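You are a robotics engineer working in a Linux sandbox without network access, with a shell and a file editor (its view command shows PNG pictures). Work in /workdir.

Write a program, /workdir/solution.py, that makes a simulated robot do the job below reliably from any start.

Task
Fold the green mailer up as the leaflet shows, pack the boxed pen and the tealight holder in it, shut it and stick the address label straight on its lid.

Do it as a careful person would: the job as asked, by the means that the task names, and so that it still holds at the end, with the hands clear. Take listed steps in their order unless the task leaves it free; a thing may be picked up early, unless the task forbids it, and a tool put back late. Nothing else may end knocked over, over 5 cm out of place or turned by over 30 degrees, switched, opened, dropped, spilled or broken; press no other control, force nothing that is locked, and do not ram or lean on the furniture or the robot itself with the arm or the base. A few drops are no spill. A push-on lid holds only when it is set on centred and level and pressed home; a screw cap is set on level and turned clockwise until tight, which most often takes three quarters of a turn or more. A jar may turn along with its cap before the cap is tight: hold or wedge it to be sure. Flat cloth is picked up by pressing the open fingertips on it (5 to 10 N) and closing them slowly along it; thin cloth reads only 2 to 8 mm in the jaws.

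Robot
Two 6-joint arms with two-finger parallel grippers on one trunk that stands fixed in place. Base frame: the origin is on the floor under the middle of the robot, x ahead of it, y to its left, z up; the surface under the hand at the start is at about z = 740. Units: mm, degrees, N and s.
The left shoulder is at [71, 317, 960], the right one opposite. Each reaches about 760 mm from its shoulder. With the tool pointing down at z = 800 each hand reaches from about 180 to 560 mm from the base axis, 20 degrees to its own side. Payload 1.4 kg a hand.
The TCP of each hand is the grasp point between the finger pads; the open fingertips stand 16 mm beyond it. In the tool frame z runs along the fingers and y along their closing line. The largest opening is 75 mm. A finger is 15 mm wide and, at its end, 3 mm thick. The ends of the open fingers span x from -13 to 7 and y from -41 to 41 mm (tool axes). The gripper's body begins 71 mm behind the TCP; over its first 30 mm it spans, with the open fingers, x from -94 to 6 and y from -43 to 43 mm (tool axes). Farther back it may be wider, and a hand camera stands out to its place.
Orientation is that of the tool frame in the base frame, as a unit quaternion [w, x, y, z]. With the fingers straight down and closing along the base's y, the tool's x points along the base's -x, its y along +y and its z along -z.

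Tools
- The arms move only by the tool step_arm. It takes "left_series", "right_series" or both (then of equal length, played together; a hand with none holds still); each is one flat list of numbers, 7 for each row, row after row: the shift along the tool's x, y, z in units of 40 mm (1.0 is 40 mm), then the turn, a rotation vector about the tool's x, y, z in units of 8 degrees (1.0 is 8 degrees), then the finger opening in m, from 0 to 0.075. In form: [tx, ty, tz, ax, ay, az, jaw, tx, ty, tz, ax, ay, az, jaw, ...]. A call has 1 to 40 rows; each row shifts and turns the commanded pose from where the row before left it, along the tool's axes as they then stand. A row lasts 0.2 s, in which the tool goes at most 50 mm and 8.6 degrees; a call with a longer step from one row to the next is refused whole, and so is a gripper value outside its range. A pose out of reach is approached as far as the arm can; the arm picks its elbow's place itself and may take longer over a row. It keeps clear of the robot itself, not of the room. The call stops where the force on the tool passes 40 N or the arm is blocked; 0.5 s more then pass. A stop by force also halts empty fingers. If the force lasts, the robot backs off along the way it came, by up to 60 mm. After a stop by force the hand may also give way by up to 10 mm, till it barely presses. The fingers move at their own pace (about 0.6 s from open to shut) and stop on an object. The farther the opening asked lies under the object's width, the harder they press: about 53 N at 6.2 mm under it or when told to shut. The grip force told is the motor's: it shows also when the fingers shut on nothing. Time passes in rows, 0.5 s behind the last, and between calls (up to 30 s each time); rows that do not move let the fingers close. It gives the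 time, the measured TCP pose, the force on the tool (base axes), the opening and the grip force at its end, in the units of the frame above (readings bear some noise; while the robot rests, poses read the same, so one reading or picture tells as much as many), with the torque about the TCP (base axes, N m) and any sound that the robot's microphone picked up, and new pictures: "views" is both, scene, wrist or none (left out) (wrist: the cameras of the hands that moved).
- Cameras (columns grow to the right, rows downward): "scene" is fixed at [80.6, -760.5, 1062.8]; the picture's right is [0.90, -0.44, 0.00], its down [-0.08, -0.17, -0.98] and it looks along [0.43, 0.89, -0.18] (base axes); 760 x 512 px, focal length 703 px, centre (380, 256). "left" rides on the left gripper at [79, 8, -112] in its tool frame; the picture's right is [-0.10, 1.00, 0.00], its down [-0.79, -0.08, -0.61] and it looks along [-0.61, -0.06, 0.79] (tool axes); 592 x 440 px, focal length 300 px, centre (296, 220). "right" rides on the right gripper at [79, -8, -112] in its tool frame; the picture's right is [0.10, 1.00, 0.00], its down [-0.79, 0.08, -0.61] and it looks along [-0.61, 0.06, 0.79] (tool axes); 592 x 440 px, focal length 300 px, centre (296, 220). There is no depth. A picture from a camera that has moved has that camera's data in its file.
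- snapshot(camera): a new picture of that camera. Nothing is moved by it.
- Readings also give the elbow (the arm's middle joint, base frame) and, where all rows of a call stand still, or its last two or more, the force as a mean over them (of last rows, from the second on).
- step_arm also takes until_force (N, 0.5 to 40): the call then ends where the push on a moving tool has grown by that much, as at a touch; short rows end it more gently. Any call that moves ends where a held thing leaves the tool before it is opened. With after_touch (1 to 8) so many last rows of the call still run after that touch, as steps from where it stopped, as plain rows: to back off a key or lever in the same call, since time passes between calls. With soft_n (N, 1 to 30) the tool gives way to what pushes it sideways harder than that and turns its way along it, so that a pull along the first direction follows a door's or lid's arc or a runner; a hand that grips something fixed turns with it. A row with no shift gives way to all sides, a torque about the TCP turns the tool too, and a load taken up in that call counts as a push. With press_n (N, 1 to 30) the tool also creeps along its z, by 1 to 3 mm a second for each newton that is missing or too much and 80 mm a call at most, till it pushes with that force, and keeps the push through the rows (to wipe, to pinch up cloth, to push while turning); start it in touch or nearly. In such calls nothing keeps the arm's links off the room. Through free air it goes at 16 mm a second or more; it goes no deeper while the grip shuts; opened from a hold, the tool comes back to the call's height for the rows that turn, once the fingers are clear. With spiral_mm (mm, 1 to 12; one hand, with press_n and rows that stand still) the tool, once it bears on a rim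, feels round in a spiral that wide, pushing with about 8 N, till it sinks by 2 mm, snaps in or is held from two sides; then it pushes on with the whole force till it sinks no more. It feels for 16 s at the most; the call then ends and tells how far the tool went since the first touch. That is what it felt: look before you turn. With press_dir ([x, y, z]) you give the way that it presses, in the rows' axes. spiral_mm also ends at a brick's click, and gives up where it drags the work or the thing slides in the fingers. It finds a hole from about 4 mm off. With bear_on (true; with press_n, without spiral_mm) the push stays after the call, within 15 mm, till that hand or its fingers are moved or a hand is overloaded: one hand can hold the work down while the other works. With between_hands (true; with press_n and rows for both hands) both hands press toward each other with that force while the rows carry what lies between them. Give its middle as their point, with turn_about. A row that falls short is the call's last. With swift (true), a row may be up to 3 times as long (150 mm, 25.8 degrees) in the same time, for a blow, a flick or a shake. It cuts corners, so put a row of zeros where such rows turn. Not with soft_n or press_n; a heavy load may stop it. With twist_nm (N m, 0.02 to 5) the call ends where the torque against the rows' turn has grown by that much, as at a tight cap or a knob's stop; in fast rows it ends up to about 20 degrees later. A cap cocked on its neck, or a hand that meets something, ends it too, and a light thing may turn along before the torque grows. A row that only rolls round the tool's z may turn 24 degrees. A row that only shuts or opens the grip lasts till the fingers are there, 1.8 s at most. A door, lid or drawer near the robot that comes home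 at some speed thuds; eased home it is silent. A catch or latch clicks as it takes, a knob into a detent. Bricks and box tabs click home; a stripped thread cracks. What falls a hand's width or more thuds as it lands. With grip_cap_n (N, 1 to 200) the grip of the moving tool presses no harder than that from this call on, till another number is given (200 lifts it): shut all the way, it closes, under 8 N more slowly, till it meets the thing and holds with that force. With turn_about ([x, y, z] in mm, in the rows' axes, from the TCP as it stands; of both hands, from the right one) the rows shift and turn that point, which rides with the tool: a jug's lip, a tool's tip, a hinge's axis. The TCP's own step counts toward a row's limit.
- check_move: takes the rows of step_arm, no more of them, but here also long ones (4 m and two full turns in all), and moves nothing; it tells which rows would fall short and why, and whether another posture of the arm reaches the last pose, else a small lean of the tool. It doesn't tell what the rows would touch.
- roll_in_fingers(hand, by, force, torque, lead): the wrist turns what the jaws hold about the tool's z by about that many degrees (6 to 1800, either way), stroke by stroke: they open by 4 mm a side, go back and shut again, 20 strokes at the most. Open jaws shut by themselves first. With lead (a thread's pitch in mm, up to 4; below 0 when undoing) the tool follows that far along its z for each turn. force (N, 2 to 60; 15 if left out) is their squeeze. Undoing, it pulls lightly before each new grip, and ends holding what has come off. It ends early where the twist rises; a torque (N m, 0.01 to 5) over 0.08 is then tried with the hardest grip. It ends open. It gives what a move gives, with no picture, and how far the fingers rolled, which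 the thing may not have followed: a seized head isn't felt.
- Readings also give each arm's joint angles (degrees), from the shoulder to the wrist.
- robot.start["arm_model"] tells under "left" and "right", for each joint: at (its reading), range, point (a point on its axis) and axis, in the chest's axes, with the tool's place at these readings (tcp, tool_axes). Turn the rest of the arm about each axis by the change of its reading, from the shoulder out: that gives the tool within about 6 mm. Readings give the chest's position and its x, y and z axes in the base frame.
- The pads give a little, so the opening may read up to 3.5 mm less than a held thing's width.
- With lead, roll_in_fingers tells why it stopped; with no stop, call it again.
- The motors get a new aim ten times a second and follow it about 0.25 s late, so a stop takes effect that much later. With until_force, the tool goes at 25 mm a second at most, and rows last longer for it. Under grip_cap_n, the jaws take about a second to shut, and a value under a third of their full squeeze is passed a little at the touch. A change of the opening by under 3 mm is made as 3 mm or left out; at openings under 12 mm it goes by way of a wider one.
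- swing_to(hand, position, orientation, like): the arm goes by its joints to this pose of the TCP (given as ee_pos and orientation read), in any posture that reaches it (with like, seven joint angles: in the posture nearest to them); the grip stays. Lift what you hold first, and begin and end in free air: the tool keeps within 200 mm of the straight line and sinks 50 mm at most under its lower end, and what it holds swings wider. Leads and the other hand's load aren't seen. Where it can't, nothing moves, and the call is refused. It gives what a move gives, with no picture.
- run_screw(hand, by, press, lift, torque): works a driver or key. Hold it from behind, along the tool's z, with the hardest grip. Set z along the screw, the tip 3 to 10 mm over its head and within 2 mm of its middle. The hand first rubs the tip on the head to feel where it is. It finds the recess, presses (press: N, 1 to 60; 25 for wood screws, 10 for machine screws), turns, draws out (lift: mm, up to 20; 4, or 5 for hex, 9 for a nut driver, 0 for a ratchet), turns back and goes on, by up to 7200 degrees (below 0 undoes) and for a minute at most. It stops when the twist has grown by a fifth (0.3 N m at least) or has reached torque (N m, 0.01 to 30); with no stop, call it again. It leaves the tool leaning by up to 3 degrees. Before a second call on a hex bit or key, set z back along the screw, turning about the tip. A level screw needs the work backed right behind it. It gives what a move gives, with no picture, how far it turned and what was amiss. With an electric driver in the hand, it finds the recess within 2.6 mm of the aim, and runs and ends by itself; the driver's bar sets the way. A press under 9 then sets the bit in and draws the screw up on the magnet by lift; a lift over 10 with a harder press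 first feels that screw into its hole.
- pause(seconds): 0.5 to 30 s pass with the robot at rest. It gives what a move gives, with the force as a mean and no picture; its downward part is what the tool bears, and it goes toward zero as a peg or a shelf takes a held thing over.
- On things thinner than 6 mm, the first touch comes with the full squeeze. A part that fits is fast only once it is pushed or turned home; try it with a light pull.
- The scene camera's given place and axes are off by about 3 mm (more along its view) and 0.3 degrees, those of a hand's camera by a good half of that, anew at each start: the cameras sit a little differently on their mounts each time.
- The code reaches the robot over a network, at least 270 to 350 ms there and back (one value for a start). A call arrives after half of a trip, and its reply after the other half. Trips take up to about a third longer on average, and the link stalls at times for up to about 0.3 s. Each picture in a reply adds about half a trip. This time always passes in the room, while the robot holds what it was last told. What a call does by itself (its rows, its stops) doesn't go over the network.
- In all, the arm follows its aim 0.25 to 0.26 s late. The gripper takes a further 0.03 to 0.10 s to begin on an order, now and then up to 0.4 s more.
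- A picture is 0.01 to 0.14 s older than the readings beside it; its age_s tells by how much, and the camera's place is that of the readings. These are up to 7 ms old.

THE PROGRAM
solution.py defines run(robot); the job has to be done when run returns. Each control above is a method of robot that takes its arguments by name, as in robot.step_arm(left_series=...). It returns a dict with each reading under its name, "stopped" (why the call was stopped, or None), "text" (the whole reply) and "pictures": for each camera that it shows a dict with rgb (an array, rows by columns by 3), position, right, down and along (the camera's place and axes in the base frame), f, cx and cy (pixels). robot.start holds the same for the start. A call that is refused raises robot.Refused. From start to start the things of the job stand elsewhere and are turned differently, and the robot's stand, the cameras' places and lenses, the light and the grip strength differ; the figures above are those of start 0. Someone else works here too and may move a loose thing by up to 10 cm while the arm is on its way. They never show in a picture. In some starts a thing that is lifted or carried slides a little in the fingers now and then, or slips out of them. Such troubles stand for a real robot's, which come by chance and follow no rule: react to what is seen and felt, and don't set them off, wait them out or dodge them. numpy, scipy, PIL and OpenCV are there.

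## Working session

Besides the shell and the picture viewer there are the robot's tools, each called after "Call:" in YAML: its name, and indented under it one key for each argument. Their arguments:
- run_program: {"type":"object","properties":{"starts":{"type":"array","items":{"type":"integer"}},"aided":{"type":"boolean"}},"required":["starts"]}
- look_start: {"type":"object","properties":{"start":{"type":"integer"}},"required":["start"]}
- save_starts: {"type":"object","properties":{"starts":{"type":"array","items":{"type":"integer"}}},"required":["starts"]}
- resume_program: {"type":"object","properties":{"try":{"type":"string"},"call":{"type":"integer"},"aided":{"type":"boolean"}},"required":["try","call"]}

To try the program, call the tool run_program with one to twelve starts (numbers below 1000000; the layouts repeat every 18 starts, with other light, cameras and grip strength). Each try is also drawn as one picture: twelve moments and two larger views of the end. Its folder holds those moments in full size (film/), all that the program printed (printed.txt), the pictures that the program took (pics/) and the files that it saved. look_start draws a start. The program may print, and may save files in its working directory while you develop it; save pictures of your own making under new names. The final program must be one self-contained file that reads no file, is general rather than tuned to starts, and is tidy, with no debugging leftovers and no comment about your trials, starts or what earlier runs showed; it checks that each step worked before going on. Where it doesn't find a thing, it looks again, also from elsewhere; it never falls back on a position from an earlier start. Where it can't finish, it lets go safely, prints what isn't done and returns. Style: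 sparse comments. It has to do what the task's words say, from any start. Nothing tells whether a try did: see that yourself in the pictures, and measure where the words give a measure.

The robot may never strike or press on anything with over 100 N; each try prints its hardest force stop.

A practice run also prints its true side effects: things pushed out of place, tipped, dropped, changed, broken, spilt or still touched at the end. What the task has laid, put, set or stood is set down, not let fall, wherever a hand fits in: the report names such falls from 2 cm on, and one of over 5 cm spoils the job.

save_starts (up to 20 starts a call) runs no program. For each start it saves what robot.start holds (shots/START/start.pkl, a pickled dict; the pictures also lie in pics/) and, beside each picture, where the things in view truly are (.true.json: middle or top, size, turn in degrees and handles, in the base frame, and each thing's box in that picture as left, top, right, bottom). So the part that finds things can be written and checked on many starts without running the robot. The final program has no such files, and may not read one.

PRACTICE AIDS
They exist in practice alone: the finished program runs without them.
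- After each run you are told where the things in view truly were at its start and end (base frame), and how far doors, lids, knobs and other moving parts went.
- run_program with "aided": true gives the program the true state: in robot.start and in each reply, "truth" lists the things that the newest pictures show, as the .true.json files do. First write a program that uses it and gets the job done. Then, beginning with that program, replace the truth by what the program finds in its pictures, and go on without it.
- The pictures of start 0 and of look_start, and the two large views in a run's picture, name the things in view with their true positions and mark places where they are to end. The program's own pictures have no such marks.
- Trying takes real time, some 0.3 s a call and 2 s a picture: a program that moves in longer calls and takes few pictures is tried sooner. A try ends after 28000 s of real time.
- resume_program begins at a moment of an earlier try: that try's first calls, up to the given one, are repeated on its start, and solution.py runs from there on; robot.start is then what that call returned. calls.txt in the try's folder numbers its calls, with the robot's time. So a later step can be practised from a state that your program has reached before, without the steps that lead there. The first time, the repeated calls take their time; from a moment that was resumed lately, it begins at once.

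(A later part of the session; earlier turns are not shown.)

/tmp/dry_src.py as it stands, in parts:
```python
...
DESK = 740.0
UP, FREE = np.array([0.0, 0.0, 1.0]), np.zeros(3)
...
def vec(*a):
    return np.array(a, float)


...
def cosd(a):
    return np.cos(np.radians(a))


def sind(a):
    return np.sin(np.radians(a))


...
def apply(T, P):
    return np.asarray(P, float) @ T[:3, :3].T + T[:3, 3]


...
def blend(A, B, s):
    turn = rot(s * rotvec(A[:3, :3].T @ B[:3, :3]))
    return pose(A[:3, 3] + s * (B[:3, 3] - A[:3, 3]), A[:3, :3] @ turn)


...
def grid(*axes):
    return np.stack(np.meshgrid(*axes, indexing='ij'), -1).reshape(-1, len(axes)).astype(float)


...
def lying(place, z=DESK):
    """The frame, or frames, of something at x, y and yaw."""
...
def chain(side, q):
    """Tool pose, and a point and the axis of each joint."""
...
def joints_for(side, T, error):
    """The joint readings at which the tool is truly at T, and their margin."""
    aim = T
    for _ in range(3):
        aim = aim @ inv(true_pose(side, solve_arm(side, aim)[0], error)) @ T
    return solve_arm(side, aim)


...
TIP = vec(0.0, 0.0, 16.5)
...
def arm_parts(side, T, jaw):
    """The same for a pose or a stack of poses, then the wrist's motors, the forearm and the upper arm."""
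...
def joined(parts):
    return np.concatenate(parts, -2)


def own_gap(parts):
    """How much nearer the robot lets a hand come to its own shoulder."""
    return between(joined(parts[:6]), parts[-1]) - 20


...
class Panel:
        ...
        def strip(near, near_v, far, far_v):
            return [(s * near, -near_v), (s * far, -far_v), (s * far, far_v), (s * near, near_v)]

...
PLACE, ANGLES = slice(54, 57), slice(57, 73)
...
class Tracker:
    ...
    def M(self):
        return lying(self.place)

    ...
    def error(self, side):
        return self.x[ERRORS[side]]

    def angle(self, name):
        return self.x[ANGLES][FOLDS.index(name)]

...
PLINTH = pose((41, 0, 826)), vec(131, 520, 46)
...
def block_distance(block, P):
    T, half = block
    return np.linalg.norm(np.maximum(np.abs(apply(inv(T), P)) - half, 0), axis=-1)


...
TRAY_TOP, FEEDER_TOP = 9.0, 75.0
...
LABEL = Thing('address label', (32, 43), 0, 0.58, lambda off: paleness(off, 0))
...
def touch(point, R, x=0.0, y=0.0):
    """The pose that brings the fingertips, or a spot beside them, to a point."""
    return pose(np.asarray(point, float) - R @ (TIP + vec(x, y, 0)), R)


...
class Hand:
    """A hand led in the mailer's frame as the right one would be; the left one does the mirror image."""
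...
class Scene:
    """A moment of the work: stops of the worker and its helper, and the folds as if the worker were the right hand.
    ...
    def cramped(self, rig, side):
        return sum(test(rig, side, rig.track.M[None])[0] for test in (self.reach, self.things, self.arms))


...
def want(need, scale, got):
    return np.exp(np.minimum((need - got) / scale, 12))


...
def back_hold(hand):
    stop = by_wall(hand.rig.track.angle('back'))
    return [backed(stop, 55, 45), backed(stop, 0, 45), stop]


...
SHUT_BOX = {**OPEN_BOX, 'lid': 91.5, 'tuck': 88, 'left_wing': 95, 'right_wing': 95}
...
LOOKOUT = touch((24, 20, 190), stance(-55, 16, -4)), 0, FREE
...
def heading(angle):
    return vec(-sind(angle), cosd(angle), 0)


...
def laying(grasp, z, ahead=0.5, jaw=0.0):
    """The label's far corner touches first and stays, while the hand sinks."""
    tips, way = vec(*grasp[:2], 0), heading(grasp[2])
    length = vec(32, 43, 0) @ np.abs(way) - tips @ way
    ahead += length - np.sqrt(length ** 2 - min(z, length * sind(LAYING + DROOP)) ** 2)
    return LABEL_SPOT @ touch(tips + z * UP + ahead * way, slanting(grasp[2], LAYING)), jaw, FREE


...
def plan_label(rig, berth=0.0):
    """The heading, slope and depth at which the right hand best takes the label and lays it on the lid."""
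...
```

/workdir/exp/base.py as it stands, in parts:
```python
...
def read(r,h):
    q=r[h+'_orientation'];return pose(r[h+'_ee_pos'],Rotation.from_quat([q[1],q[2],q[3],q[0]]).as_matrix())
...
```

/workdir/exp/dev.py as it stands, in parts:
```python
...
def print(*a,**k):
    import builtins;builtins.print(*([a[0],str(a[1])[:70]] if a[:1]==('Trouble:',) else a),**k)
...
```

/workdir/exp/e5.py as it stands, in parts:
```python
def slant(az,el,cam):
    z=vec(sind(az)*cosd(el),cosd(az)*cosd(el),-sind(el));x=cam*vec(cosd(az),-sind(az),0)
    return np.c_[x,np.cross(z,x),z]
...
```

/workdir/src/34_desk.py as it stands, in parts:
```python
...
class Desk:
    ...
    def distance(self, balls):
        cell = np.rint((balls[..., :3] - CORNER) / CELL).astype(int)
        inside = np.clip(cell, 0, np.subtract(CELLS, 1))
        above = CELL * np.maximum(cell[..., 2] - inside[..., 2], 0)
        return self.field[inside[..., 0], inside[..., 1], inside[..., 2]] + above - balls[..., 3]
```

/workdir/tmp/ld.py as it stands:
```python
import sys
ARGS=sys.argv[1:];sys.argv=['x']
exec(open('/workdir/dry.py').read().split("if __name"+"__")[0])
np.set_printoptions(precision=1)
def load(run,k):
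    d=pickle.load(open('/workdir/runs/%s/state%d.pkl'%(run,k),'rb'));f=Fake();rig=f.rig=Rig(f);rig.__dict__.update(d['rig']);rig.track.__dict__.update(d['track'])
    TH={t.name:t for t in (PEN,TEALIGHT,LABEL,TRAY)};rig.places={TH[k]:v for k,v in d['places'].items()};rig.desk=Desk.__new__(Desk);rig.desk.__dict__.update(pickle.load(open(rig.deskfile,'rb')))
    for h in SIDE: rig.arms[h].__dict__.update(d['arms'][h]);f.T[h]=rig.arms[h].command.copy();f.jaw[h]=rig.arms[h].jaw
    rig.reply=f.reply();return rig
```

```bash
cd /workdir && cat src/34_desk.py && cat > tmp/a2.py <<'E'
exec(open('/workdir/tmp/ld.py').read())
def recs(d):
    with open('/workdir/runs/%s/sees.pkl'%d,'rb') as f:
        while True:
            try: yield pickle.load(f)
            except EOFError: return
R={e['n']:e for e in recs('099_start13')}
rig=load('099_start13',3);print(rig.places, [ (k,v['centre'],v['yaw']) for k,v in pickle.load(open('/workdir/runs/099_start13/state1.pkl','rb'))['things'].items() if 'feeder' in k])
e=R[138];rig.track.__dict__.update(e['track']);print(rig.track.place,rig.track.angle('back'))
h=Hand(rig,'right');way=back_hold(h)
for s in np.linspace(0,1,5):
    T=rig.track.M@blend(way[0][0],way[1][0],s);q,m=joints_for('right',T,rig.track.error('right'));p=arm_parts('right',T,45)
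    print('  ',q,'%.1f'%m,'own %.0f'%own_gap(p),'desk',[round(rig.desk.distance(x).min()) for x in p[:-1]],'z',[round((x[:,2]-x[:,3]).min()-740) for x in p[:-1]],apply(T,TIP))
E
python3 tmp/a2.py; grep "plan\|MOVED" runs/099_start13/trace.txt | head -30
```

```text
# ---------------------------------------------------------------- the room on the desk

CELL = 6.0
CORNER, CELLS = vec(120, -750, DESK), (130, 250, 50)
PLINTH = pose((41, 0, 826)), vec(131, 520, 46)


def tint(rgb):
    r, g, b = np.moveaxis(np.log(rgb + 6), -1, 0)
    return np.stack([r - g, g - b, g], -1)


def wood_tints(views, M):
    """For each camera, the colour of the desk round the flat blank."""
    ring = RIM[:, :3] + 12 * RIM[:, 3:6]
    ring = apply(M, ring[card_distance(shaped(), np.c_[ring, np.zeros(len(ring))]) > 8])
    found = {}
    for view in views:
        px = view.pixel(ring)
        found.setdefault(view.name, []).append(tint(sample(view.rgb, px))[sample(view.clear, px) > 0.99])
    return {name: np.median(np.vstack(rows), 0) for name, rows in found.items()}


def block_distance(block, P):
    T, half = block
    return np.linalg.norm(np.maximum(np.abs(apply(inv(T), P)) - half, 0), axis=-1)


class Desk:
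    """Whatever is not seen as bare wood stands in the way, as high as no picture sees wood past it."""

    def __init__(self, views, M):
        self.wood = wood_tints(views, M)
        floor = self.cells()[..., 0, :].reshape(-1, 3)
        masks = [self.bare(view, M) for view in views]
        wood = sum(sample(mask[0], view.pixel(floor)) > 90 for view, mask in zip(views, masks)).reshape(CELLS[:2]) > 0
        along = wood[:, 40:-40].mean(1)
        self.edge = CORNER[0] + CELL * np.argmax(along > 0.4 * along[:50].max())
        taken, self.solid = floor[:, 0] > max(self.edge + 15, 190), np.zeros(CELLS, bool)
        for level in range(CELLS[2]):
            for view, mask in zip(views, masks):
                P = floor[taken] + UP * CELL * level
                ray = view.T[:3, 3] - P
                flat = ray[:, 2] < (0.2 if level else 0.45) * np.linalg.norm(ray, axis=1)
                taken[taken] = flat | (sample(mask[1], view.pixel(P)) < 90)
            if not level:
                taken = ndimage.binary_opening(taken.reshape(CELLS[:2]), np.ones((3, 3))).ravel()
            self.solid[..., level] = taken.reshape(CELLS[:2])
        self.tall = self.solid[..., -1].copy()
        # What is tall in the middle is the leaflet, which leans back.
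        for level in range(CELLS[2]):
            behind = np.pad(self.tall, ((int(0.45 * level), 0), (0, 0)))[:CELLS[0]]
            self.solid[:, 50:-50, level] &= (behind | ~self.tall)[:, 50:-50]
        self.furnish([])

    @staticmethod
    def cells():
        return (CORNER + CELL * grid(*[np.arange(count) for count in CELLS])).reshape(CELLS + (3,))

    def bare(self, view, M):
        tints = tint(view.rgb)
        off = tints - self.wood[view.name]
        wood = (np.abs(off[..., 0]) < 0.09) & (np.abs(off[..., 1]) < 0.16) & (np.abs(off[..., 2] + 0.1) < 0.7)
        card = np.zeros(wood.shape, np.uint8)
        for panel in PANELS:
            px = view.pixel(apply(M, panel.corners))
            if px.min() > -1e4:
                cv2.fillConvexPoly(card, np.int32(px), 1)
        card = cv2.dilate(card, np.ones((9, 9))) & (tints[..., 0] < 0.065)
        return [cv2.morphologyEx(np.uint8(100 * mask * view.clear), cv2.MORPH_OPEN, np.ones((5, 5))) for mask in (wood, wood | (card > 0))]

    def furnish(self, blocks):
        """Puts blocks of known size in the place of the low heaps that stand there."""
        cells = self.cells()
        for block in blocks:
            near = block_distance(block, cells[..., 0, :] + UP * (block[0][2, 3] - DESK)) < 60
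            self.solid[near & ~self.tall] = False
        gaps = [block_distance(block, cells) for block in blocks + [PLINTH]]
        self.field = np.float32(np.min(gaps + [ndimage.distance_transform_edt(~self.solid, CELL) - CELL], 0))

    def distance(self, balls):
        cell = np.rint((balls[..., :3] - CORNER) / CELL).astype(int)
        inside = np.clip(cell, 0, np.subtract(CELLS, 1))
        above = CELL * np.maximum(cell[..., 2] - inside[..., 2], 0)
        return self.field[inside[..., 0], inside[..., 1], inside[..., 2]] + above - balls[..., 3]
{<__main__.Thing object at 0x7f1b660886e0>: array([ 498.3,  193.8, -113. ]), <__main__.Thing object at 0x7f1b65bd91d0>: array([408. , 213.7,   0. ]), <__main__.Thing object at 0x7f1b6601e520>: array([ 453.5,  215. , -115.5]), <__main__.Thing object at 0x7f1b65bd9310>: array([ 265.3, -528.2,  -70.5])} [('label feeder', [304.0, -510.0, 777.0], -70.0)]
[ 337.2 -129.9 -109.5] 62.4880031724994
   [-24.5  46.8 107.1  59.1  42.2 -81.6] 28.9 own 170 desk [40, 53, 21, 24, 78, 168, 31, 37, 34, 108] z [30, 62, 40, 82, 138, 193, 70, 89, 109, 172] [ 383.8 -281.6  809.7]
   [-22.7  47.1 109.1  55.4  43.1 -83.7] 32.6 own 171 desk [50, 64, 33, 25, 79, 170, 31, 37, 29, 98] z [22, 54, 32, 74, 130, 185, 64, 82, 101, 165] [ 383.3 -270.5  801.7]
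   [-21.   47.4 111.   51.6  44.1 -85.9] 32.1 own 173 desk [57, 75, 42, 27, 78, 169, 28, 34, 26, 95] z [14, 46, 24, 66, 122, 177, 57, 75, 93, 158] [ 382.9 -259.3  793.7]
   [-19.1  47.9 112.7  47.6  45.  -88.2] 29.8 own 173 desk [68, 83, 52, 24, 83, 173, 35, 41, 18, 88] z [6, 38, 16, 58, 114, 169, 51, 68, 85, 151] [ 382.4 -248.1  785.7]
   [-17.2  48.4 114.4  43.6  45.9 -90.8] 27.2 own 173 desk [80, 94, 58, 25, 89, 178, 37, 43, 19, 85] z [-2, 30, 8, 50, 106, 161, 45, 61, 77, 144] [ 381.9 -237.   777.7]
   plan plan:1470 left 3.6 314,-187,-60 way 0
   plan plan:1471 left 6.6 420,-207,-55 way 0
   plan plan:1470 right 4.8 293,-106,-112 way 0
   plan plan:1471 right 22.8 447,-140,-145 way 0
   plan plan:1470 left 0.4 320,-176,-58 way 0
   plan plan:1471 left 6.5 420,-207,-55 way 0
   plan plan:1470 right 5.0 293,-106,-112 way 0
   plan plan:1471 right 22.8 447,-140,-145 way 0
   plan turn_wall:1624 left 6.5 420,-207,-55 way 0
   plan plan:1470 left 96.9 467,-180,-82 way 0
   plan plan:1471 left 36.2 380,-146,-110 way 0
   plan plan:1470 right 10.1 427,-20,-40 way 0
   plan plan:1471 right 28.1 374,-134,-88 way 0
  MOVED 96 boxed pen -2,4,0
  MOVED 96 tealight holder 0,8,0
  MOVED 96 order board -1,6,0
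   plan plan:1470 left 130.5 486,-160,-80 way 0
   plan plan:1471 left 43.1 380,-153,-110 way 0
   plan plan:1470 right 3.5 430,-20,-39 way 0
   plan plan:1471 right 28.2 374,-134,-88 way 0
   plan turn_wall:1624 right 28.2 366,-133,-88 way 0
   plan plan:1470 left 17.4 334,-127,-110 way 0
   plan plan:1470 right 165.8 373,-126,-98 way 1
   plan plan:1470 left 10.7 338,-129,-110 way 0
   plan plan:1470 right 163.8 373,-126,-98 way 0
   plan plan:1470 left 10.7 338,-130,-110 way 0
   plan plan:1470 right 164.6 373,-126,-98 way 0
   plan second_side:1854 right 4.0 420,-93,-92 way 0
   plan plan:1470 left 6.3 360,-34,-100 way 0
   plan plan:1470 left 2.0 362,-34,-100 way 0
```

View /workdir/runs/099_start13/film.png

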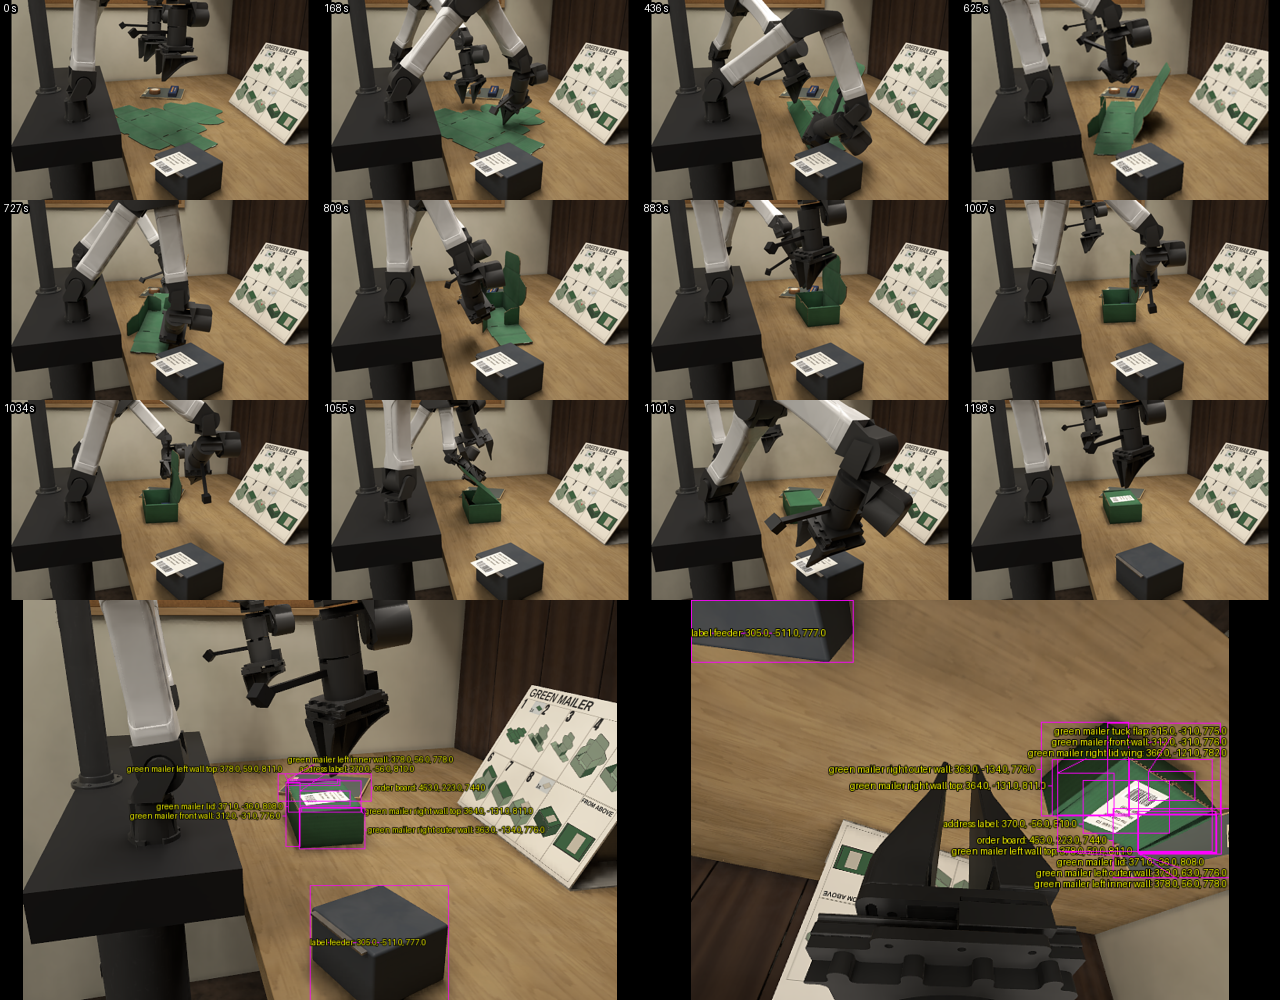

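```bash
cd /workdir && cat src/80_label.py; grep -A16 "== shut the lid" runs/099_start10/trace.txt | cut -c1-330
```

```text
# ---------------------------------------------------------------- the label
# Label frame: u to the right of its text, v to the top. A grasp is (u, v) of the fingertips and their heading, left of v.

LABEL_SPOT = pose((19, 0, 69.5))
LOOKOUT = touch((24, 20, 190), stance(-55, 16, -4)), 0, FREE
LAYING, DROOP = 32, 8


def heading(angle):
    return vec(-sind(angle), cosd(angle), 0)


def slanting(angle, slope):
    z, x = heading(angle) * cosd(slope) - UP * sind(slope), heading(angle + 90)
    return np.c_[x, np.cross(z, x), z]


def laying(grasp, z, ahead=0.5, jaw=0.0):
    """The label's far corner touches first and stays, while the hand sinks."""
    tips, way = vec(*grasp[:2], 0), heading(grasp[2])
    length = vec(32, 43, 0) @ np.abs(way) - tips @ way
    ahead += length - np.sqrt(length ** 2 - min(z, length * sind(LAYING + DROOP)) ** 2)
    return LABEL_SPOT @ touch(tips + z * UP + ahead * way, slanting(grasp[2], LAYING)), jaw, FREE


def pinning(grasp):
    """Two stops at which the left hand holds the label down."""
    points = ramp(grasp[2], [(15, -5, 32, 0, 14), (70, -17, 28, -13, 8), (115, -23, -28, -21, -8)])
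    return [(touch(apply(LABEL_SPOT, (u, v, 0)) * vec(-1, 1, 1), stance(-55, 14, -6)), 0, FREE) for u, v in (points[:2], points[2:])]


def dab(T):
    return [(shifted(T, UP * z), 0, -down * UP) for z, down in ((12, 0), (6, 0), (3, 0), (1, 3), (1, 6), (3, 1), (12, 0))]


def corner_grasp(angle, slope, depth):
    """The deeper the lower finger dips beside the feeder, the farther from it it has to stay."""
    return vec(31, -29.5 - 0.82 * depth, angle) + depth * heading(angle)


def feeder_way(rig, slant):
    """The lower finger goes under the label's free corner and lifts it: hover, way in, pinch, way up."""
    (angle, slope, depth), R = slant, slanting(*slant[:2])
    F, pinched = lying(rig.places[LABEL], DESK + FEEDER_TOP), corner_grasp(*slant) * vec(1, 1, 0)
    under = pinched + depth * (R[:, 2] - heading(angle))
    wide, before = (depth * sind(slope) + 9) / cosd(slope), under - 22 * heading(min(angle, 90))
    points = [before + UP * 45, before, under] + [pinched + ahead * heading(angle) + z * UP for ahead, z in ((0, 3), (3, 15), (8, 38), (10, 93))]
    return [(F @ touch(point, R, 0, -jaw / 2), jaw, FREE) for point, jaw in zip(points, [wide] * 3 + [0] * 4)]


def plan_label(rig, berth=0.0):
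    """The heading, slope and depth at which the right hand best takes the label and lays it on the lid."""
    def cost(slant):
        T, grasp = np.array([stop[0] for stop in feeder_way(rig, slant)])[[0, 1, 2, 6]], corner_grasp(*slant)
        joints, margins = zip(*(joints_for('right', P, rig.track.error('right')) for P in T))
        read = arm_parts('right', np.array([chain('right', q)[0] for q in joints]), 35)
        balls = joined(read[:-1])
        body = min((block_distance(PLINTH, balls[..., :3]) - balls[..., 3]).min(), own_gap(read).min())
        room = rig.desk.distance(joined(arm_parts('right', T, 35)[2:-1])).min()
        at_box = Scene([laying(grasp + (0, 0, off), *at) for off in (-9, 9) for at in ((75,), (7, -40))], [LOOKOUT], **SHUT_BOX)
        return (want(12, 5, min(margins)) + want(12 + berth, 5, body) + want(5, 5, room) + at_box.cramped(rig, 'right')
                + want(100, 7, 185 - slant[0]) / 4 + np.abs(slant - (55, 45, 15)) @ (1 / 50, 1 / 10, 1 / 3))

    return min(grid(np.arange(22.5, 106, 7.5), [45, 50, 56, 62], [15, 9]), key=cost)


def on_feeder(rig, reach):
    before = rig.places[LABEL]
    place, found = LABEL.locate(rig.views(), rig.desk.wood, level(FEEDER_TOP), before, reach)
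    if found:
        rig.places[LABEL] = vec(*place[:2], before[2] + (place[2] - before[2] + 90) % 180 - 90)
    return found


def take_label(rig):
    """Pinches the label's free corner and peels it off the feeder."""
    berth = 0
    for _ in range(7):
        before, slant = rig.places[LABEL], plan_label(rig, berth)
        rig.travel('right', *feeder_way(rig, slant)[0][:2], views='both')
        if not on_feeder(rig, 130):
            rig.travel('right', natural('right', vec(*np.maximum(before[:2], (330, -500)), 980), 5), 75, views='both')
            on_feeder(rig, 200)
        elif np.linalg.norm(rig.places[LABEL] - before) < 12:
            way = feeder_way(rig, slant)
            try:
                rig.move('right', way[1:2])
                rig.settle('right')
                rig.move('right', way[2:3], 5)
            except FellShort:
                berth += 6
                rig.move('right', way[1::-1])
                continue
            rig.slant = slant
            rig.move('right', way[3:4] * 3 + way[4:], 4, views='wrist')
            if not on_feeder(rig, 30):
                rig.arms['right'].load = [grid([-50, 0], [0], [30, 60], [22])]
                return
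            rig.slant = None
    raise Failed('the label could not be taken from its feeder')


def return_label(rig):
    """Lays a label that is still in the hand back on its feeder."""
    way = feeder_way(rig, rig.slant)
    rig.travel('right', way[-1][0], 0, pace=0.6)
    rig.slant, rig.arms['right'].load = None, []
    rig.move('right', way[::-1], 5)


def in_hand(rig, grasp):
    """Measures how the label lies between the fingers."""
    T = rig.tool('right') @ pose(TIP)
    across, ahead = -T[:3, 0], cosd(DROOP) * T[:3, 2] - sind(DROOP) * T[:3, 1] * np.sign(T[2, 1])
    plane = pose(T[:3, 3], np.c_[across, ahead, np.cross(across, ahead)])
    place, found = LABEL.locate([view for view in rig.snap('left') if view.name == 'left'], rig.desk.wood, plane,
                                rz(-grasp[2]) @ -vec(*grasp[:2], 0), 30, 0.6)
    if not found:
        raise Failed('the label is not seen in the hand')
    angle = grasp[2] + (90 - place[2] - grasp[2]) % 180 - 90
    return vec(*(rz(angle) @ -vec(*place[:2], 0))[:2], angle)


def stick_label(rig):
    right, left = Hand(rig, 'right'), Hand(rig, 'left')
    if rig.slant is None:
        rig.park('left')
        take_label(rig)
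    grasp = corner_grasp(*rig.slant)
    right.travel(laying(grasp, 75), pace=0.6)
    approach(left, LOOKOUT)
    for _ in range(2):
        right.move([laying(grasp, 65)])
        rig.settle('right')
        grasp = in_hand(rig, grasp)
    right.move([laying(grasp, 60)])
    rig.settle('right')
    rig.slant, rig.arms['right'].load = None, []
    right.move([laying(grasp, z) for z in (50, 45, 38, 32, 26, 20, 14, 8)], 5)
    first, second = pinning(grasp)
    left.travel(raised(first, 35, 0))
    left.move(dab(first[0]) + dab(second[0])[:-2], 8)
    right.move([raised(laying(grasp, 7, ahead), 5, 14) for ahead in (0.5, 0.5, 0.5, -8, -16, -28, -40)], 4)
    left.move([second, raised(second, 35, 0)])
    rig.park('right')


def on_the_lid(rig):
    """The label's place on the lid, if it is there."""
    approach(Hand(rig, 'left'), raised(LOOKOUT, -20, 60))
    return LABEL.locate([view for view in rig.views() if view.name == 'left'], rig.desk.wood,
                        rig.track.M @ LABEL_SPOT, (0, 0), 50)


def label(rig):
    place, found = on_the_lid(rig) if rig.slant is None and rig.labelling else (None, False)
    if not found:
        rig.labelling = True
        stick_label(rig)
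        place, found = on_the_lid(rig)
    if not found:
        raise Failed('the label is not on the lid')
    askew = (place[2] + 90) % 180 - 90
    points = apply(rig.track.M @ LABEL_SPOT @ lying((*place[:2], askew), 0), grid([-23, 0, 23], [35, 12, -12, -35], [0]))
    rig.travel('left', natural('left', points[0] + UP * 30, 16, 70), 0)
    for row in points.reshape(3, 4, 3):
        rig.move('left', [stop for point in row for stop in dab(natural('left', point, 16, 70))], 10)
    rig.move('left', [(natural('left', points[5] + UP * 120, 16, 70), 0, FREE)], 25)
    if abs(askew) > 6:
        print(f'Not done well: the label is {abs(askew):.0f} degrees askew')
== shut the lid done: call 222 t 680
223 take_label:2242 R e 0,-1,0 F 1,2,0 g36 dM -2,-10,4 lid=54 lab(376,-254,75 y-27 t0)
224 take_label:2249 R e -2,-1,0 F 1,0,1 g36 dM -2,-10,4  lab(376,-254,75 y-27 t0)
225 settle:1058 R e -2,-1,-1 F -1,0,0 g36 dM -2,-10,4 
226 settle:1058 R e 1,0,-1 F -1,-1,0 g36 dM -2,-10,4 
227 settle:1058 R e 0,0,0 F 1,0,0 g36 dM -2,-10,4 
228 take_label:2251 R e 4,0,1 F 3,-1,-1 g36 dM -2,-10,4  lab(376,-254,75 y-27 t0)
229 take_label:2257 R e 1,0,1 F 1,0,0 g0 dM -2,-10,4  lab(374,-251,75 y-34 t0)
230 take_label:2242 R e 0,-1,0 F 0,0,1 g36 dM -2,-10,4  lab(374,-251,75 y-34 t0)
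231 take_label:2249 R e -1,-1,0 F -2,-1,2 g36 dM -2,-10,4  lab(374,-251,75 y-34 t0)
232 settle:1058 R e -1,-1,0 F -3,0,1 g36 dM -2,-10,4 
233 settle:1058 R e 0,-1,0 F -5,-1,0 g36 dM -2,-10,4 
234 take_label:2251 R e 2,1,0 F 2,0,-1 g36 dM -2,-10,4  lab(374,-251,79 y-34 t11)
235 take_label:2257 R e 1,-1,1 F 0,0,-2 g0 dM -2,-10,4  lab(363,-244,75 y-42 t0)
236 take_label:2242 R e 0,-2,1 F -1,0,1 g29 dM -2,-10,4  lab(363,-244,75 y-42 t0)
  ! 237 right hand out of reach, approached as far as the arm can: row 3 (row 3: the arm would meet the robot's body; short by 9.0 mm and 0.0 degrees)
237 take_label:2249 R e 0,0,0 F 1,0,2 g29 dM -2,-10,4  lab(363,-244,75 y-42 t0)
```

```bash
cd /workdir && ls runs/099_start10/pics | grep -E "^(22[3-9]|23[0-6])" | grep png; cat > tmp/a3.py <<'E'
exec(open('/workdir/tmp/ld.py').read())
rig=load('099_start10',8);print(rig.places[LABEL],plan_label(rig),plan_label(rig,6))
import glob
for d in sorted(glob.glob('/workdir/runs/09[389]_start*/state8.pkl')):
    r=d.split('/')[-2]
    try: rig=load(r,8);print(r,rig.places[LABEL],plan_label(rig),[l.strip()[:50] for l in open('/workdir/runs/%s/trace.txt'%r) if 'grasp' in l][:1],sum('take_label' in l for l in open('/workdir/runs/%s/trace.txt'%r)))
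    except Exception as e: print(r,e)
E
python3 tmp/a3.py
```

```text
224_right.png
224_scene.png
225_left.png
225_scene.png
226_right.png
226_scene.png
[ 234.5 -359.5 -106. ] [105.  62.   9.] [105.  62.   9.]
093_start0 [ 386.8 -282.2  -76. ] [60. 45. 15.] ['grasp [-17.3 -36.5  69. ] [-22.7 -37.9  72.5] [75.'] 5
093_start13 [ 265.3 -528.2  -70. ] [82.5 62.  15. ] [] 11
093_start15 [ 323.  -376.7 -123.5] [82.5 50.  15. ] ['grasp [-17.3 -32.5  54. ] [-17.2 -28.4  53. ] [60.'] 5
093_start17 [ 409.3 -335.5  -97. ] [52.5 45.  15. ] ['grasp [-17.3 -36.5  69. ] [-44.7  11.9 152. ] [75.'] 5
093_start4 [ 298.3 -357.2  -84. ] [52.5 50.  15. ] [] 16
093_start5 [ 389.8 -322.7  -63.5] [45. 45. 15.] ['grasp [-17.3 -36.5  69. ] [-13.6 -36.4  75. ] [75.'] 5
093_start8 [ 224.  -368.5  -96. ] [97.5 62.   9. ] [] 16
098_start11 [ 282.5 -466.7  -92. ] [82.5 62.  15. ] ['grasp [ 16.1 -39.8  82.5] [ 11.4 -37.2  82.5] [82.'] 4
098_start12 [ 369.5 -442.   -89.5] [82.5 62.  15. ] ['grasp [ 16.1 -39.8  82.5] [ 11.8 -34.7  86.5] [82.'] 4
098_start14 [ 376.3 -442.   -67. ] [30. 45. 15.] ['grasp [ 23.5 -28.8  30. ] [ 25.7 -29.4  26. ] [30.'] 4
098_start16 [ 343.3 -304.   -94. ] [60. 50. 15.] ['grasp [ 18.  -34.3  60. ] [ 19.4 -30.3  64. ] [60.'] 4
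098_start2 [ 458.8 -275.5  -97. ] [52.5 45.  15. ] ['grasp [ 19.1 -32.7  52.5] [ 19.5 -30.   48. ] [52.'] 4
098_start3 [ 365.  -434.5 -112. ] [60. 45. 15.] ['grasp [ 18.  -34.3  60. ] [ 15.4 -31.6  52.5] [60.'] 4
098_start4 [ 298.3 -357.2  -83.5] [52.5 50.  15. ] ['grasp [ 19.1 -32.7  52.5] [ 24.1 -32.8  41. ] [52.'] 4
098_start6 [ 429.5 -457.7  -68. ] [22.5 45.  15. ] ['grasp [ 25.3 -27.9  22.5] [ 30.  -24.5  18.5] [22.'] 4
098_start7 [ 319.3 -438.2  -96. ] [60. 45. 15.] ['grasp [ 18.  -34.3  60. ] [ 13.7 -36.4  54.5] [60.'] 4
098_start9 [ 440.8 -337.   -69. ] [52.5 45.  15. ] ['grasp [ 19.1 -32.7  52.5] [ 17.2 -28.1  42.5] [52.'] 4
099_start0 [ 386.8 -282.2  -76. ] [60. 45. 15.] ['grasp [ 18.  -34.3  60. ] [ 20.1 -33.6  51. ] [60.'] 4
099_start1 [ 277.3 -359.5 -118.5] [97.5 56.  15. ] ['grasp [ 16.1 -43.8  97.5] [ 23.5 -40.4 101.5] [97.'] 4
099_start10 [ 234.5 -359.5 -106. ] [105.  62.   9.] [] 24
099_start13 [ 265.3 -528.2  -70.5] [82.5 62.  15. ] ['grasp [ 16.1 -39.8  82.5] [ 12.2 -39.1  77. ] [82.'] 4
099_start15 [ 322.3 -376.7 -123.5] [82.5 50.  15. ] ['grasp [ 16.1 -39.8  82.5] [ 13.4 -34.8  81.5] [82.'] 4
099_start5 [ 390.5 -322.   -63. ] [37.5 45.  15. ] ['grasp [ 21.9 -29.9  37.5] [ 23.9 -31.2  28. ] [37.'] 4
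```

```bash
cd /workdir && cat > tmp/a4.py <<'E'
exec(open('/workdir/tmp/ld.py').read())
import glob
FL=1
def slanting(angle, slope):
    z, x = heading(angle) * cosd(slope) - UP * sind(slope), heading(angle + 90)*FL
    return np.c_[x, np.cross(z, x), z]
def corner_grasp(angle, slope, depth):
    return vec(31, -29.5 - 0.82 * depth*(FL>0)-(FL<0)*max(0,depth*cosd(slope)*cosd(angle)), angle) + depth * heading(angle)
def feeder_way(rig, slant):
    (angle, slope, depth), R = slant, slanting(*slant[:2])
    F, pinched = lying(rig.places[LABEL], DESK + FEEDER_TOP), corner_grasp(*slant) * vec(1, 1, 0)
    under = pinched + depth * (R[:, 2] - heading(angle))
    wide, before = (depth * sind(slope) + 9) / cosd(slope), under - 22 * heading(min(angle, 90))
    points = [before + UP * 45, before, under] + [pinched + ahead * heading(angle) + z * UP for ahead, z in ((0, 3), (3, 15), (8, 38), (10, 93))]
    return [(F @ touch(point, R, 0, -FL*jaw / 2), jaw, FREE) for point, jaw in zip(points, [wide] * 3 + [0] * 4)]
def terms(rig,slant):
    T, grasp = np.array([stop[0] for stop in feeder_way(rig, slant)])[[0, 1, 2, 6]], corner_grasp(*slant)
    joints, margins = zip(*(joints_for('right', P, rig.track.error('right')) for P in T))
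    read = arm_parts('right', np.array([chain('right', q)[0] for q in joints]), 35)
    balls = joined(read[:-1])
    body = min((block_distance(PLINTH, balls[..., :3]) - balls[..., 3]).min(), own_gap(read).min())
    room = rig.desk.distance(joined(arm_parts('right', T, 35)[2:-1])).min()
    at_box = Scene([laying(grasp + (0, 0, off), *at) for off in (-9, 9) for at in ((75,), (7, -40))], [LOOKOUT], **SHUT_BOX)
    return min(margins),body,room,at_box.cramped(rig,'right')
def cost(t): return want(12,5,t[0])+want(12,5,t[1])+want(5,5,t[2])
for r,k,pl in (('099_start10',8,(240,-359,-106)),('099_start8',7,None),('099_start1',8,None),('099_start13',8,None),('098_start11',8,None),('098_start12',8,None)):
    rig=load(r,k)
    if pl: rig.places[LABEL]=vec(*pl)
    if k==7: rig.track.x[PLACE]=399,62,-80
    print(r,rig.places[LABEL],rig.track.place)
    for FL in (1,-1):
        out=[]
        for s in grid(np.arange(30,166,15),[35,45,55,62],[15]):
            t=terms(rig,s);out.append((cost(t)+t[3]+(s[1]-35)/15,s,t))
        out.sort(key=lambda o:o[0])
        for c,s,t in out[:2]: print('   ',FL,'%.1f'%c,s,np.array(t))
        c,s,t=min(out,key=lambda o:o[0]-o[2][3]);print('    feeder only',FL,'%.1f'%(c-t[3]),s,np.array(t))
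E
python3 tmp/a4.py
```

```text
099_start10 [ 240. -359. -106.] [408.8  71.5 -82.2]
    1 10.5 [105.  62.  15.] [16.2  3.   4.2  1.1]
    1 16.1 [105.  55.  15.] [13.  -0.1  3.   1.1]
    feeder only 1 9.4 [105.  62.  15.] [16.2  3.   4.2  1.1]
    -1 1301.5 [60. 45. 15.] [-18.5 -21.5 -11.   16. ]
    -1 2836.3 [75. 45. 15.] [  -8.2  -11.5  -11.  2645.2]
    feeder only -1 14.8 [165.  62.  15.] [     9.3      0.      11.8 162755. ]
099_start8 [ 224.8 -368.5  -96.5] [399.  62. -80.]
    1 17.7 [105.  62.  15.] [8.  0.  4.2 1.4]
    1 19.5 [105.  55.  15.] [4.5 0.  4.2 1.4]
    feeder only 1 16.2 [105.  62.  15.] [8.  0.  4.2 1.4]
    -1 581.7 [60. 45. 15.] [ -8.3 -18.7 -11.   37.3]
    -1 1385.3 [60. 55. 15.] [-20.6 -20.3 -11.   37.8]
    feeder only -1 18.3 [165.  62.  15.] [     3.6      0.      14.3 162754.9]
099_start1 [ 277.3 -359.5 -118.5] [406.   58.7 -80.8]
    1 3.4 [105.  55.  15.] [18.1 26.  21.   1.7]
    1 3.7 [105.  62.  15.] [20.8 24.9 27.5  1.7]
    feeder only 1 1.7 [105.  55.  15.] [18.1 26.  21.   1.7]
    -1 551.9 [30. 62. 15.] [  2.4 -19.4  -5.    1. ]
    -1 1467.4 [45. 62. 15.] [-23.9 -13.2  -5.    0.8]
    feeder only -1 14.4 [165.  55.  15.] [     1.7      3.8     15.9 162755. ]
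099_start13 [ 265.3 -528.2  -70.5] [373.8 -43.9 -94.5]
    1 25.9 [120.  62.  15.] [-3.3 31.4 52.   2.9]
    1 31.6 [90. 62. 15.] [-4.7 35.  55.   1.5]
    feeder only 1 2.7 [30. 62. 15.] [12.4 45.5 51.  54.6]
    -1 47.0 [60. 62. 15.] [-0.7  7.1 33.3 29.8]
    -1 53.7 [60. 55. 15.] [-3.  11.8 41.8 31.4]
    feeder only -1 5.4 [165.  62.  15.] [    5.6    51.     52.  28023.6]
098_start11 [ 282.5 -466.7  -92. ] [373.2 -18.2 -94. ]
    1 6.6 [90. 62. 15.] [ 4.5 46.6 44.6  0.4]
    1 10.7 [105.  62.  15.] [ 1.2 44.6 52.   0.3]
    feeder only 1 1.8 [45. 45. 15.] [16.2 14.5 19.  43.8]
    -1 183.2 [60. 35. 15.] [ -5.8 -11.  -11.   23.9]
    -1 358.9 [60. 45. 15.] [-14.7 -11.  -11.   23.7]
    feeder only -1 13.5 [165.  62.  15.] [    -0.3     28.2     52.  162755.2]
098_start12 [ 369.5 -442.   -89.5] [383.  -20.9 -93.2]
    1 5.9 [75. 62. 15.] [11.5 60.8 58.7  3. ]
    1 6.4 [90. 62. 15.] [ 5.1 69.2 55.1  0.7]
    feeder only 1 0.8 [30. 45. 15.] [42.7 24.1 27.4 38.5]
    -1 985.9 [60. 35. 15.] [-22.4  16.7  27.   10.8]
    -1 1773.6 [150.  62.  15.] [  -5.9   93.7   52.  1735.9]
    feeder only -1 18.1 [105.  62.  15.] [    -2.      72.9     55.1 162755.4]
```

```bash
cd /workdir && cat src/36_things.py src/70_pack.py
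```

```text
# ---------------------------------------------------------------- the things on the desk

TRAY_TOP, FEEDER_TOP = 9.0, 75.0


def level(height):
    return pose(UP * (DESK + height))


def soft(x):
    return np.clip(x, 0, 1)


def paleness(off, light):
    """Grey, and not much darker than this."""
    red, yellow, green = np.moveaxis(off, -1, 0)
    return soft((green - yellow - light) / 0.3) * soft((-0.04 - red) / 0.06) * soft((red + 0.45) / 0.1)


def plan_view(views, images, P):
    """The images' mean at a square grid of points; steep views count most."""
    total, count = 3e-5, 1e-4
    for view, image in zip(views, images):
        px, ray = view.pixel(P), view.T[:3, 3] - P
        weight = (ray[:, 2] ** 2 / (ray * ray).sum(1)) ** 3 * sample(view.clear, px)
        total, count = total + weight * sample(image, px), count + weight
    return np.float32(total / count).reshape(int(len(P) ** 0.5), -1)


class Thing:
    """Known by the colour of its top against a band round it; half is half its length and width, or its radius."""

    def __init__(self, name, half, height, least, likeness):
        self.name, self.half, self.height, self.least, self.likeness = name, vec(*half), height, least, likeness
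        self.round = len(half) == 1

    def template(self, yaw, step):
        count = int((np.linalg.norm(self.half) + 10) / step)
        P = grid(*[step * np.arange(-count, count + 1)] * 2) @ rz(yaw)[:2, :2]
        beyond = np.linalg.norm(P, axis=1) - self.half if self.round else (np.abs(P) - self.half).max(1)
        inside = soft(0.5 - beyond / 3)
        band, rim = soft(0.5 - (beyond - 8) / 3) - inside, inside * soft(0.5 + (beyond + 8) / 3)
        return np.float32((inside / inside.sum() + rim / rim.sum()) / 2 - band / band.sum()).reshape(2 * count + 1, -1)

    def locate(self, views, wood, plane, near, reach, shown=1.0):
        """The place (x, y, yaw) of its top in a plane, and whether it is there; only this share of it need show."""
        images = [np.float32(self.likeness(tint(view.rgb) - wood[view.name])) for view in views]
        place, yaws = vec(*near[:2], 0), np.arange(-180, 0, 7.5)
        for reach, step in ((reach, 3.0), (6, 0.75)):
            span = np.arange(-1, 1, step / (reach + self.half.max() + 24)) * (reach + self.half.max() + 24)
            P = grid(place[0] + span, place[1] + span, [0])
            plan, best = plan_view(views, images, apply(plane, P)), 0.0
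            if not self.round:
                plan = cv2.morphologyEx(plan, cv2.MORPH_CLOSE, np.ones((2 * int(7 / step) + 1,) * 2))
            for yaw in [0.0] if self.round else yaws:
                score = cv2.filter2D(plan, -1, self.template(yaw, step), borderType=cv2.BORDER_CONSTANT)
                if score.max() > best:
                    best, place = score.max(), vec(*P[score.argmax(), :2], yaw)
            yaws = place[2] + np.arange(-6, 6.1, 0.5)
        return place, best > self.least * shown


PEN = Thing('boxed pen', (67.5, 20), 17, 0.38, lambda off: soft((-0.44 - off[..., 1]) / 0.16))
TEALIGHT = Thing('tealight holder', (18.5,), 20, 0.52, lambda off: (paleness(off, -0.6) - soft(off[..., 0] / 0.1 + 0.2)) / 2)
LABEL = Thing('address label', (32, 43), 0, 0.58, lambda off: paleness(off, 0))
TRAY = Thing('tray', (81, 96), 0, 0.4, lambda off: soft((-0.06 - off[..., 0]) / 0.08) * soft((off[..., 0] + 0.62) / 0.1))


def stock(views, desk):
    """Finds the things, and enters them in the map of the desk."""
    places = {}
    for thing, foot in ((PEN, TRAY_TOP), (TEALIGHT, TRAY_TOP), (TRAY, TRAY_TOP), (LABEL, FEEDER_TOP)):
        near, reach = (places[PEN], 110) if thing is TRAY else ((450, 0), 620)
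        places[thing], found = thing.locate(views, desk.wood, level(foot + thing.height), near, reach)
        if not found:
            raise Failed(f'the {thing.name} was not found')
    ahead, behind = desk.distance(moved(lying(places[LABEL]), np.array([(0, -70, 20, 0), (0, 70, 20, 0)])))
    places[LABEL][2] += 180 * (ahead < behind)
    sizes = {PEN: (68, 20, 28), TEALIGHT: (26, 26, 29), TRAY: (85, 100, TRAY_TOP), LABEL: (32, 43, FEEDER_TOP)}
    desk.furnish([(lying(places[thing]), vec(*half)) for thing, half in sizes.items()]
                 + [(lying(places[LABEL]) @ pose((0, 40, 0)), vec(60, 59, FEEDER_TOP))])
    return places
# ---------------------------------------------------------------- packing

# Width, jaw opening to take it and to leave it, where it is set down along v, and its outline as balls.
GOODS = {PEN: (40, 68, 50, 14, grid([-58, 0, 58], [0], [-4], [22])), TEALIGHT: (56, 75, 68, -22, grid([0], [0], [-4], [29]))}


def over_box(thing, R, z, jaw=0.0, push=FREE, ahead=0.0):
    return touch((0, GOODS[thing][3] + ahead, z), R), jaw, push


def shove_way():
    return [(touch((0, v, z), stance(0, 20, back)), 0, FREE)
            for v, z, back in ((10, 45, -13), (-22, 42, -8), (-22, 12, -8), (16, 12, -15), (16, 12, -15), (7, 12, -15), (2, 112, -13))]


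def pack_scenes():
    return [Scene([over_box(thing, R, z) for z in (8, 107)], **OPEN_BOX)
            for thing, R in ((PEN, stance(0, 20, -13)), (TEALIGHT, stance(-90, 0, -22)))]


def plan_grasp(rig, thing, place, foot):
    """The pose in which the left hand takes a thing, and its stance in the box."""
    if thing is PEN:
        pairs = [(rz(place[2] + turn) @ mirrored('left', pose(R=stance(camera, out, back)))[:3, :3], stance(camera, out, -13),
                  abs(back) + abs(out - 20) / 2)
                 for turn in (0, 180) for camera in (0, 180) for out in (-10, 5, 20, 32) for back in (-14, -7, 0, 7, 14)]
    else:
        pairs = [(rz(turn) @ stance(-90, 0, back), stance(-90, 0, back), abs(back + 22) / 2)
                 for turn in range(0, 360, 15) for back in (-12, -22, -34)]

    def merit(pair):
        taking, leaving, oddness = pair
        T = np.array([touch((*place[:2], DESK + foot + z), taking) for z in (4, 70)]
                     + [rig.track.M @ mirrored('left', over_box(thing, leaving, z)[0]) for z in (8, 107)])
        balls = joined(arm_parts('left', T, 60)[2:-1])
        room = min(rig.desk.distance(balls).min(), card_distance(rig.track.frames(), balls).min())
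        return -want(14, 5, solve_arm('left', T)[1].min()) - want(6, 5, room) - oddness / 30

    taking, leaving, _ = max(pairs, key=merit)
    return touch((*place[:2], DESK + foot + 4 + 16 * abs(taking[2, 1])), taking), leaving


def footing(rig, place):
    """How high a thing at this place stands over the desk."""
    if (np.abs(apply(inv(lying(rig.places[TRAY])), (*place[:2], DESK))[:2]) < (85, 100)).all():
        return TRAY_TOP
    return CARD if in_box(rig, place) else 0.0


def in_box(rig, place):
    return (np.abs(apply(inv(rig.track.M), (*place[:2], DESK))[:2]) < (90, 56)).all()


def spot(rig, thing, views, reach):
    """Looks for a thing round its last place; tells whether it is seen."""
    place = rig.places[thing]
    for reach in (reach, 15):
        place, found = thing.locate(views, rig.desk.wood, level(footing(rig, place) + thing.height), place, reach)
    if found:
        rig.places[thing] = place
    return found


def seek(rig, thing):
    """Looks all over the left arm's part of the desk."""
    views = []
    for x, y, lean, spin in OVERVIEWS:
        rig.travel('left', natural('left', vec(x, y, 1010), lean, spin), 75, views='both')
        views += rig.views()
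        if spot(rig, thing, views, 500):
            return
    raise Failed(f'the {thing.name} was not found')


def take(rig, thing):
    """Picks a thing up with the left hand; gives the stance in which to set it down, or none if it lies in the box."""
    width, wide, _, _, outline = GOODS[thing]
    for _ in range(7):
        planned = rig.places[thing]
        first, R = plan_grasp(rig, thing, planned, footing(rig, planned))

        def over(height):
            x, y, turn = rig.places[thing] - planned * UP
            return lying((x, y, (turn + 90) % 180 - 90), DESK + height) @ inv(lying(planned * vec(1, 1, 0))) @ first

        rig.travel('left', over(110 if in_box(rig, planned) else 70), wide, views='wrist')
        if not spot(rig, thing, rig.views(), 130):
            seek(rig, thing)
            continue
        if in_box(rig, rig.places[thing]):
            return None
        if np.linalg.norm((rig.places[thing] - planned)[:2]) > 15:
            continue
        before = rig.places[thing]
        rig.move('left', [(over(26), wide, FREE)], views='wrist')
        if spot(rig, thing, rig.views(), 130) and np.linalg.norm((rig.places[thing] - before)[:2]) < 7:
            rig.settle('left')
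            rig.move('left', [(over(0), wide, FREE)], 6)
            rig.grip('left', 0, 6, grip_cap_n=22)
            if abs(rig.gap('left') - width) < 6:
                rig.taken_at = over(0)
                rig.arms['left'].load = [moved(inv(over(0)) @ lying(rig.places[thing], first[2, 3]), outline)]
                rig.move('left', [(over(110), 0, FREE)], 20, watch=True)
                return R
            rig.grip('left', wide, grip_cap_n=200)
        rig.let_go('left', wide, up=45)
    raise Failed(f'the {thing.name} could not be picked up')


def put_back(rig):
    """Returns what the left hand still holds to where it was taken."""
    if rig.arms['left'].load and rig.gap('left') > 20:
        rig.move('left', [(shifted(rig.aim('left'), UP * max(DESK + 125 - rig.aim('left')[2, 3], 0)), 0, FREE)])
        rig.travel('left', shifted(rig.taken_at, UP * 60), pace=0.6)
        rig.move('left', [(rig.taken_at, 0, -2 * UP)], 6)
        rig.grip('left', 75, grip_cap_n=200)
    rig.arms['left'].load = []


def set_down(hand, thing, R):
    rig, (width, _, loose, _, _) = hand.rig, GOODS[thing]
    hand.check_hold(thing.name, width - 6)
    approach(hand, over_box(thing, R, 107), pace=0.6, watch=True)
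    hand.move([over_box(thing, R, 34)], watch=True)
    rig.settle('left')
    hand.check_hold(thing.name, width - 6)
    for ahead in (0, -5, 5):
        hand.move([over_box(thing, R, z, 0, -down * UP, ahead) for z, down in ((30, 0), (10, 0), (8, 3))], 5)
        if apply(rig.tool('left'), TIP)[2] < DESK + 13:
            break
    rig.arms['left'].load, rig.arms['left'].push = [], FREE
    rig.grip('left', loose, grip_cap_n=200)
    rig.places[thing] = vec(*apply(rig.track.M, (0, GOODS[thing][3], 0))[:2], rig.track.place[2])
    hand.move([over_box(thing, R, 45 if thing is PEN else 112, loose, FREE, ahead)], views=None if thing is PEN else 'both')


def pack(rig, thing):
    hand = Hand(rig, 'left')
    rig.park('right')
    R = take(rig, thing)
    if R is not None:
        set_down(hand, thing, R)
    if thing is PEN:
        hand.move(shove_way()[:3])
        hand.move(shove_way()[3:], 8, views='both')
    see(rig, slid=3, cameras=('left',))
    if not spot(rig, thing, [view for view in rig.views() if view.name == 'left'], 70) or not in_box(rig, rig.places[thing]):
        raise Failed(f'the {thing.name} is not in the box')
```

```bash
cd /workdir && cat tmp/sub.py && cat src/20_card.py | sed -n 1,109p | grep -n "def \|^[A-Z_]* *=" && grep -n "^def \|^[A-Z_, ]* =" src/00_head.py
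```

```text
import glob as _g
def _f(f): return f if '/' in f else _g.glob('/workdir/src/'+f+'*')[0]
def sub(f,a,b,n=1):
    f=_f(f);s=open(f).read();assert s.count(a)>=1,(f,a);open(f,'w').write(s.replace(a,b) if n==0 else s.replace(a,b,n))
def redo(f,start,end,new):
    f=_f(f);s=open(f).read();i=s.index(start);j=s.index(end,i+1) if end else len(s);open(f,'w').write(s[:i]+new+s[j:])
4:CARD = 2.6
5:OUT = {'right': 1, 'left': -1}
6:OTHER = {'right': 'left', 'left': 'right'}
14:    def __init__(self, name, parent, outline, cut):
31:    def outside(self, P):
35:def make_panels():
36:    def both(half):
48:        def strip(near, near_v, far, far_v):
60:PANELS = make_panels()
61:INDEX = {p.name: k for k, p in enumerate(PANELS)}
62:FOLDS = [p.name for p in PANELS[1:]]
63:RIM = np.vstack([p.rim for p in PANELS])
64:RIM_PANEL = np.concatenate([np.full(len(p.rim), k) for k, p in enumerate(PANELS)])
65:CARRIES = np.eye(len(PANELS))
70:def panel_frames(M, angles):
77:def shaped(**folds):
81:def folded(panel, **folds):
86:def card_distance(frames, balls):
95:def on_panels(frames, P, panel):
100:def card_hit(frames, eye, P):
15:DESK = 740.0
16:UP, FREE = np.array([0.0, 0.0, 1.0]), np.zeros(3)
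27:def vec(*a):
31:def unit(v):
35:def wrap(a):
39:def cosd(a):
43:def sind(a):
47:def atan2d(y, x):
51:def rx(a):
56:def ry(a):
61:def rz(a):
66:def rot(v):
70:def rotvec(R):
78:def pose(p=(0, 0, 0), R=np.eye(3)):
79:    T = np.eye(4)
84:def inv(T):
88:def apply(T, P):
92:def shifted(T, d):
96:def blend(A, B, s):
101:def apart(A, B):
105:def turn_about(point, turn):
106:    R = rot(turn)
110:def grid(*axes):
114:def ramp(x, table):
120:def lying(place, z=DESK):
123:    T = np.zeros(x.shape + (4, 4)) + pose(UP * z)
```

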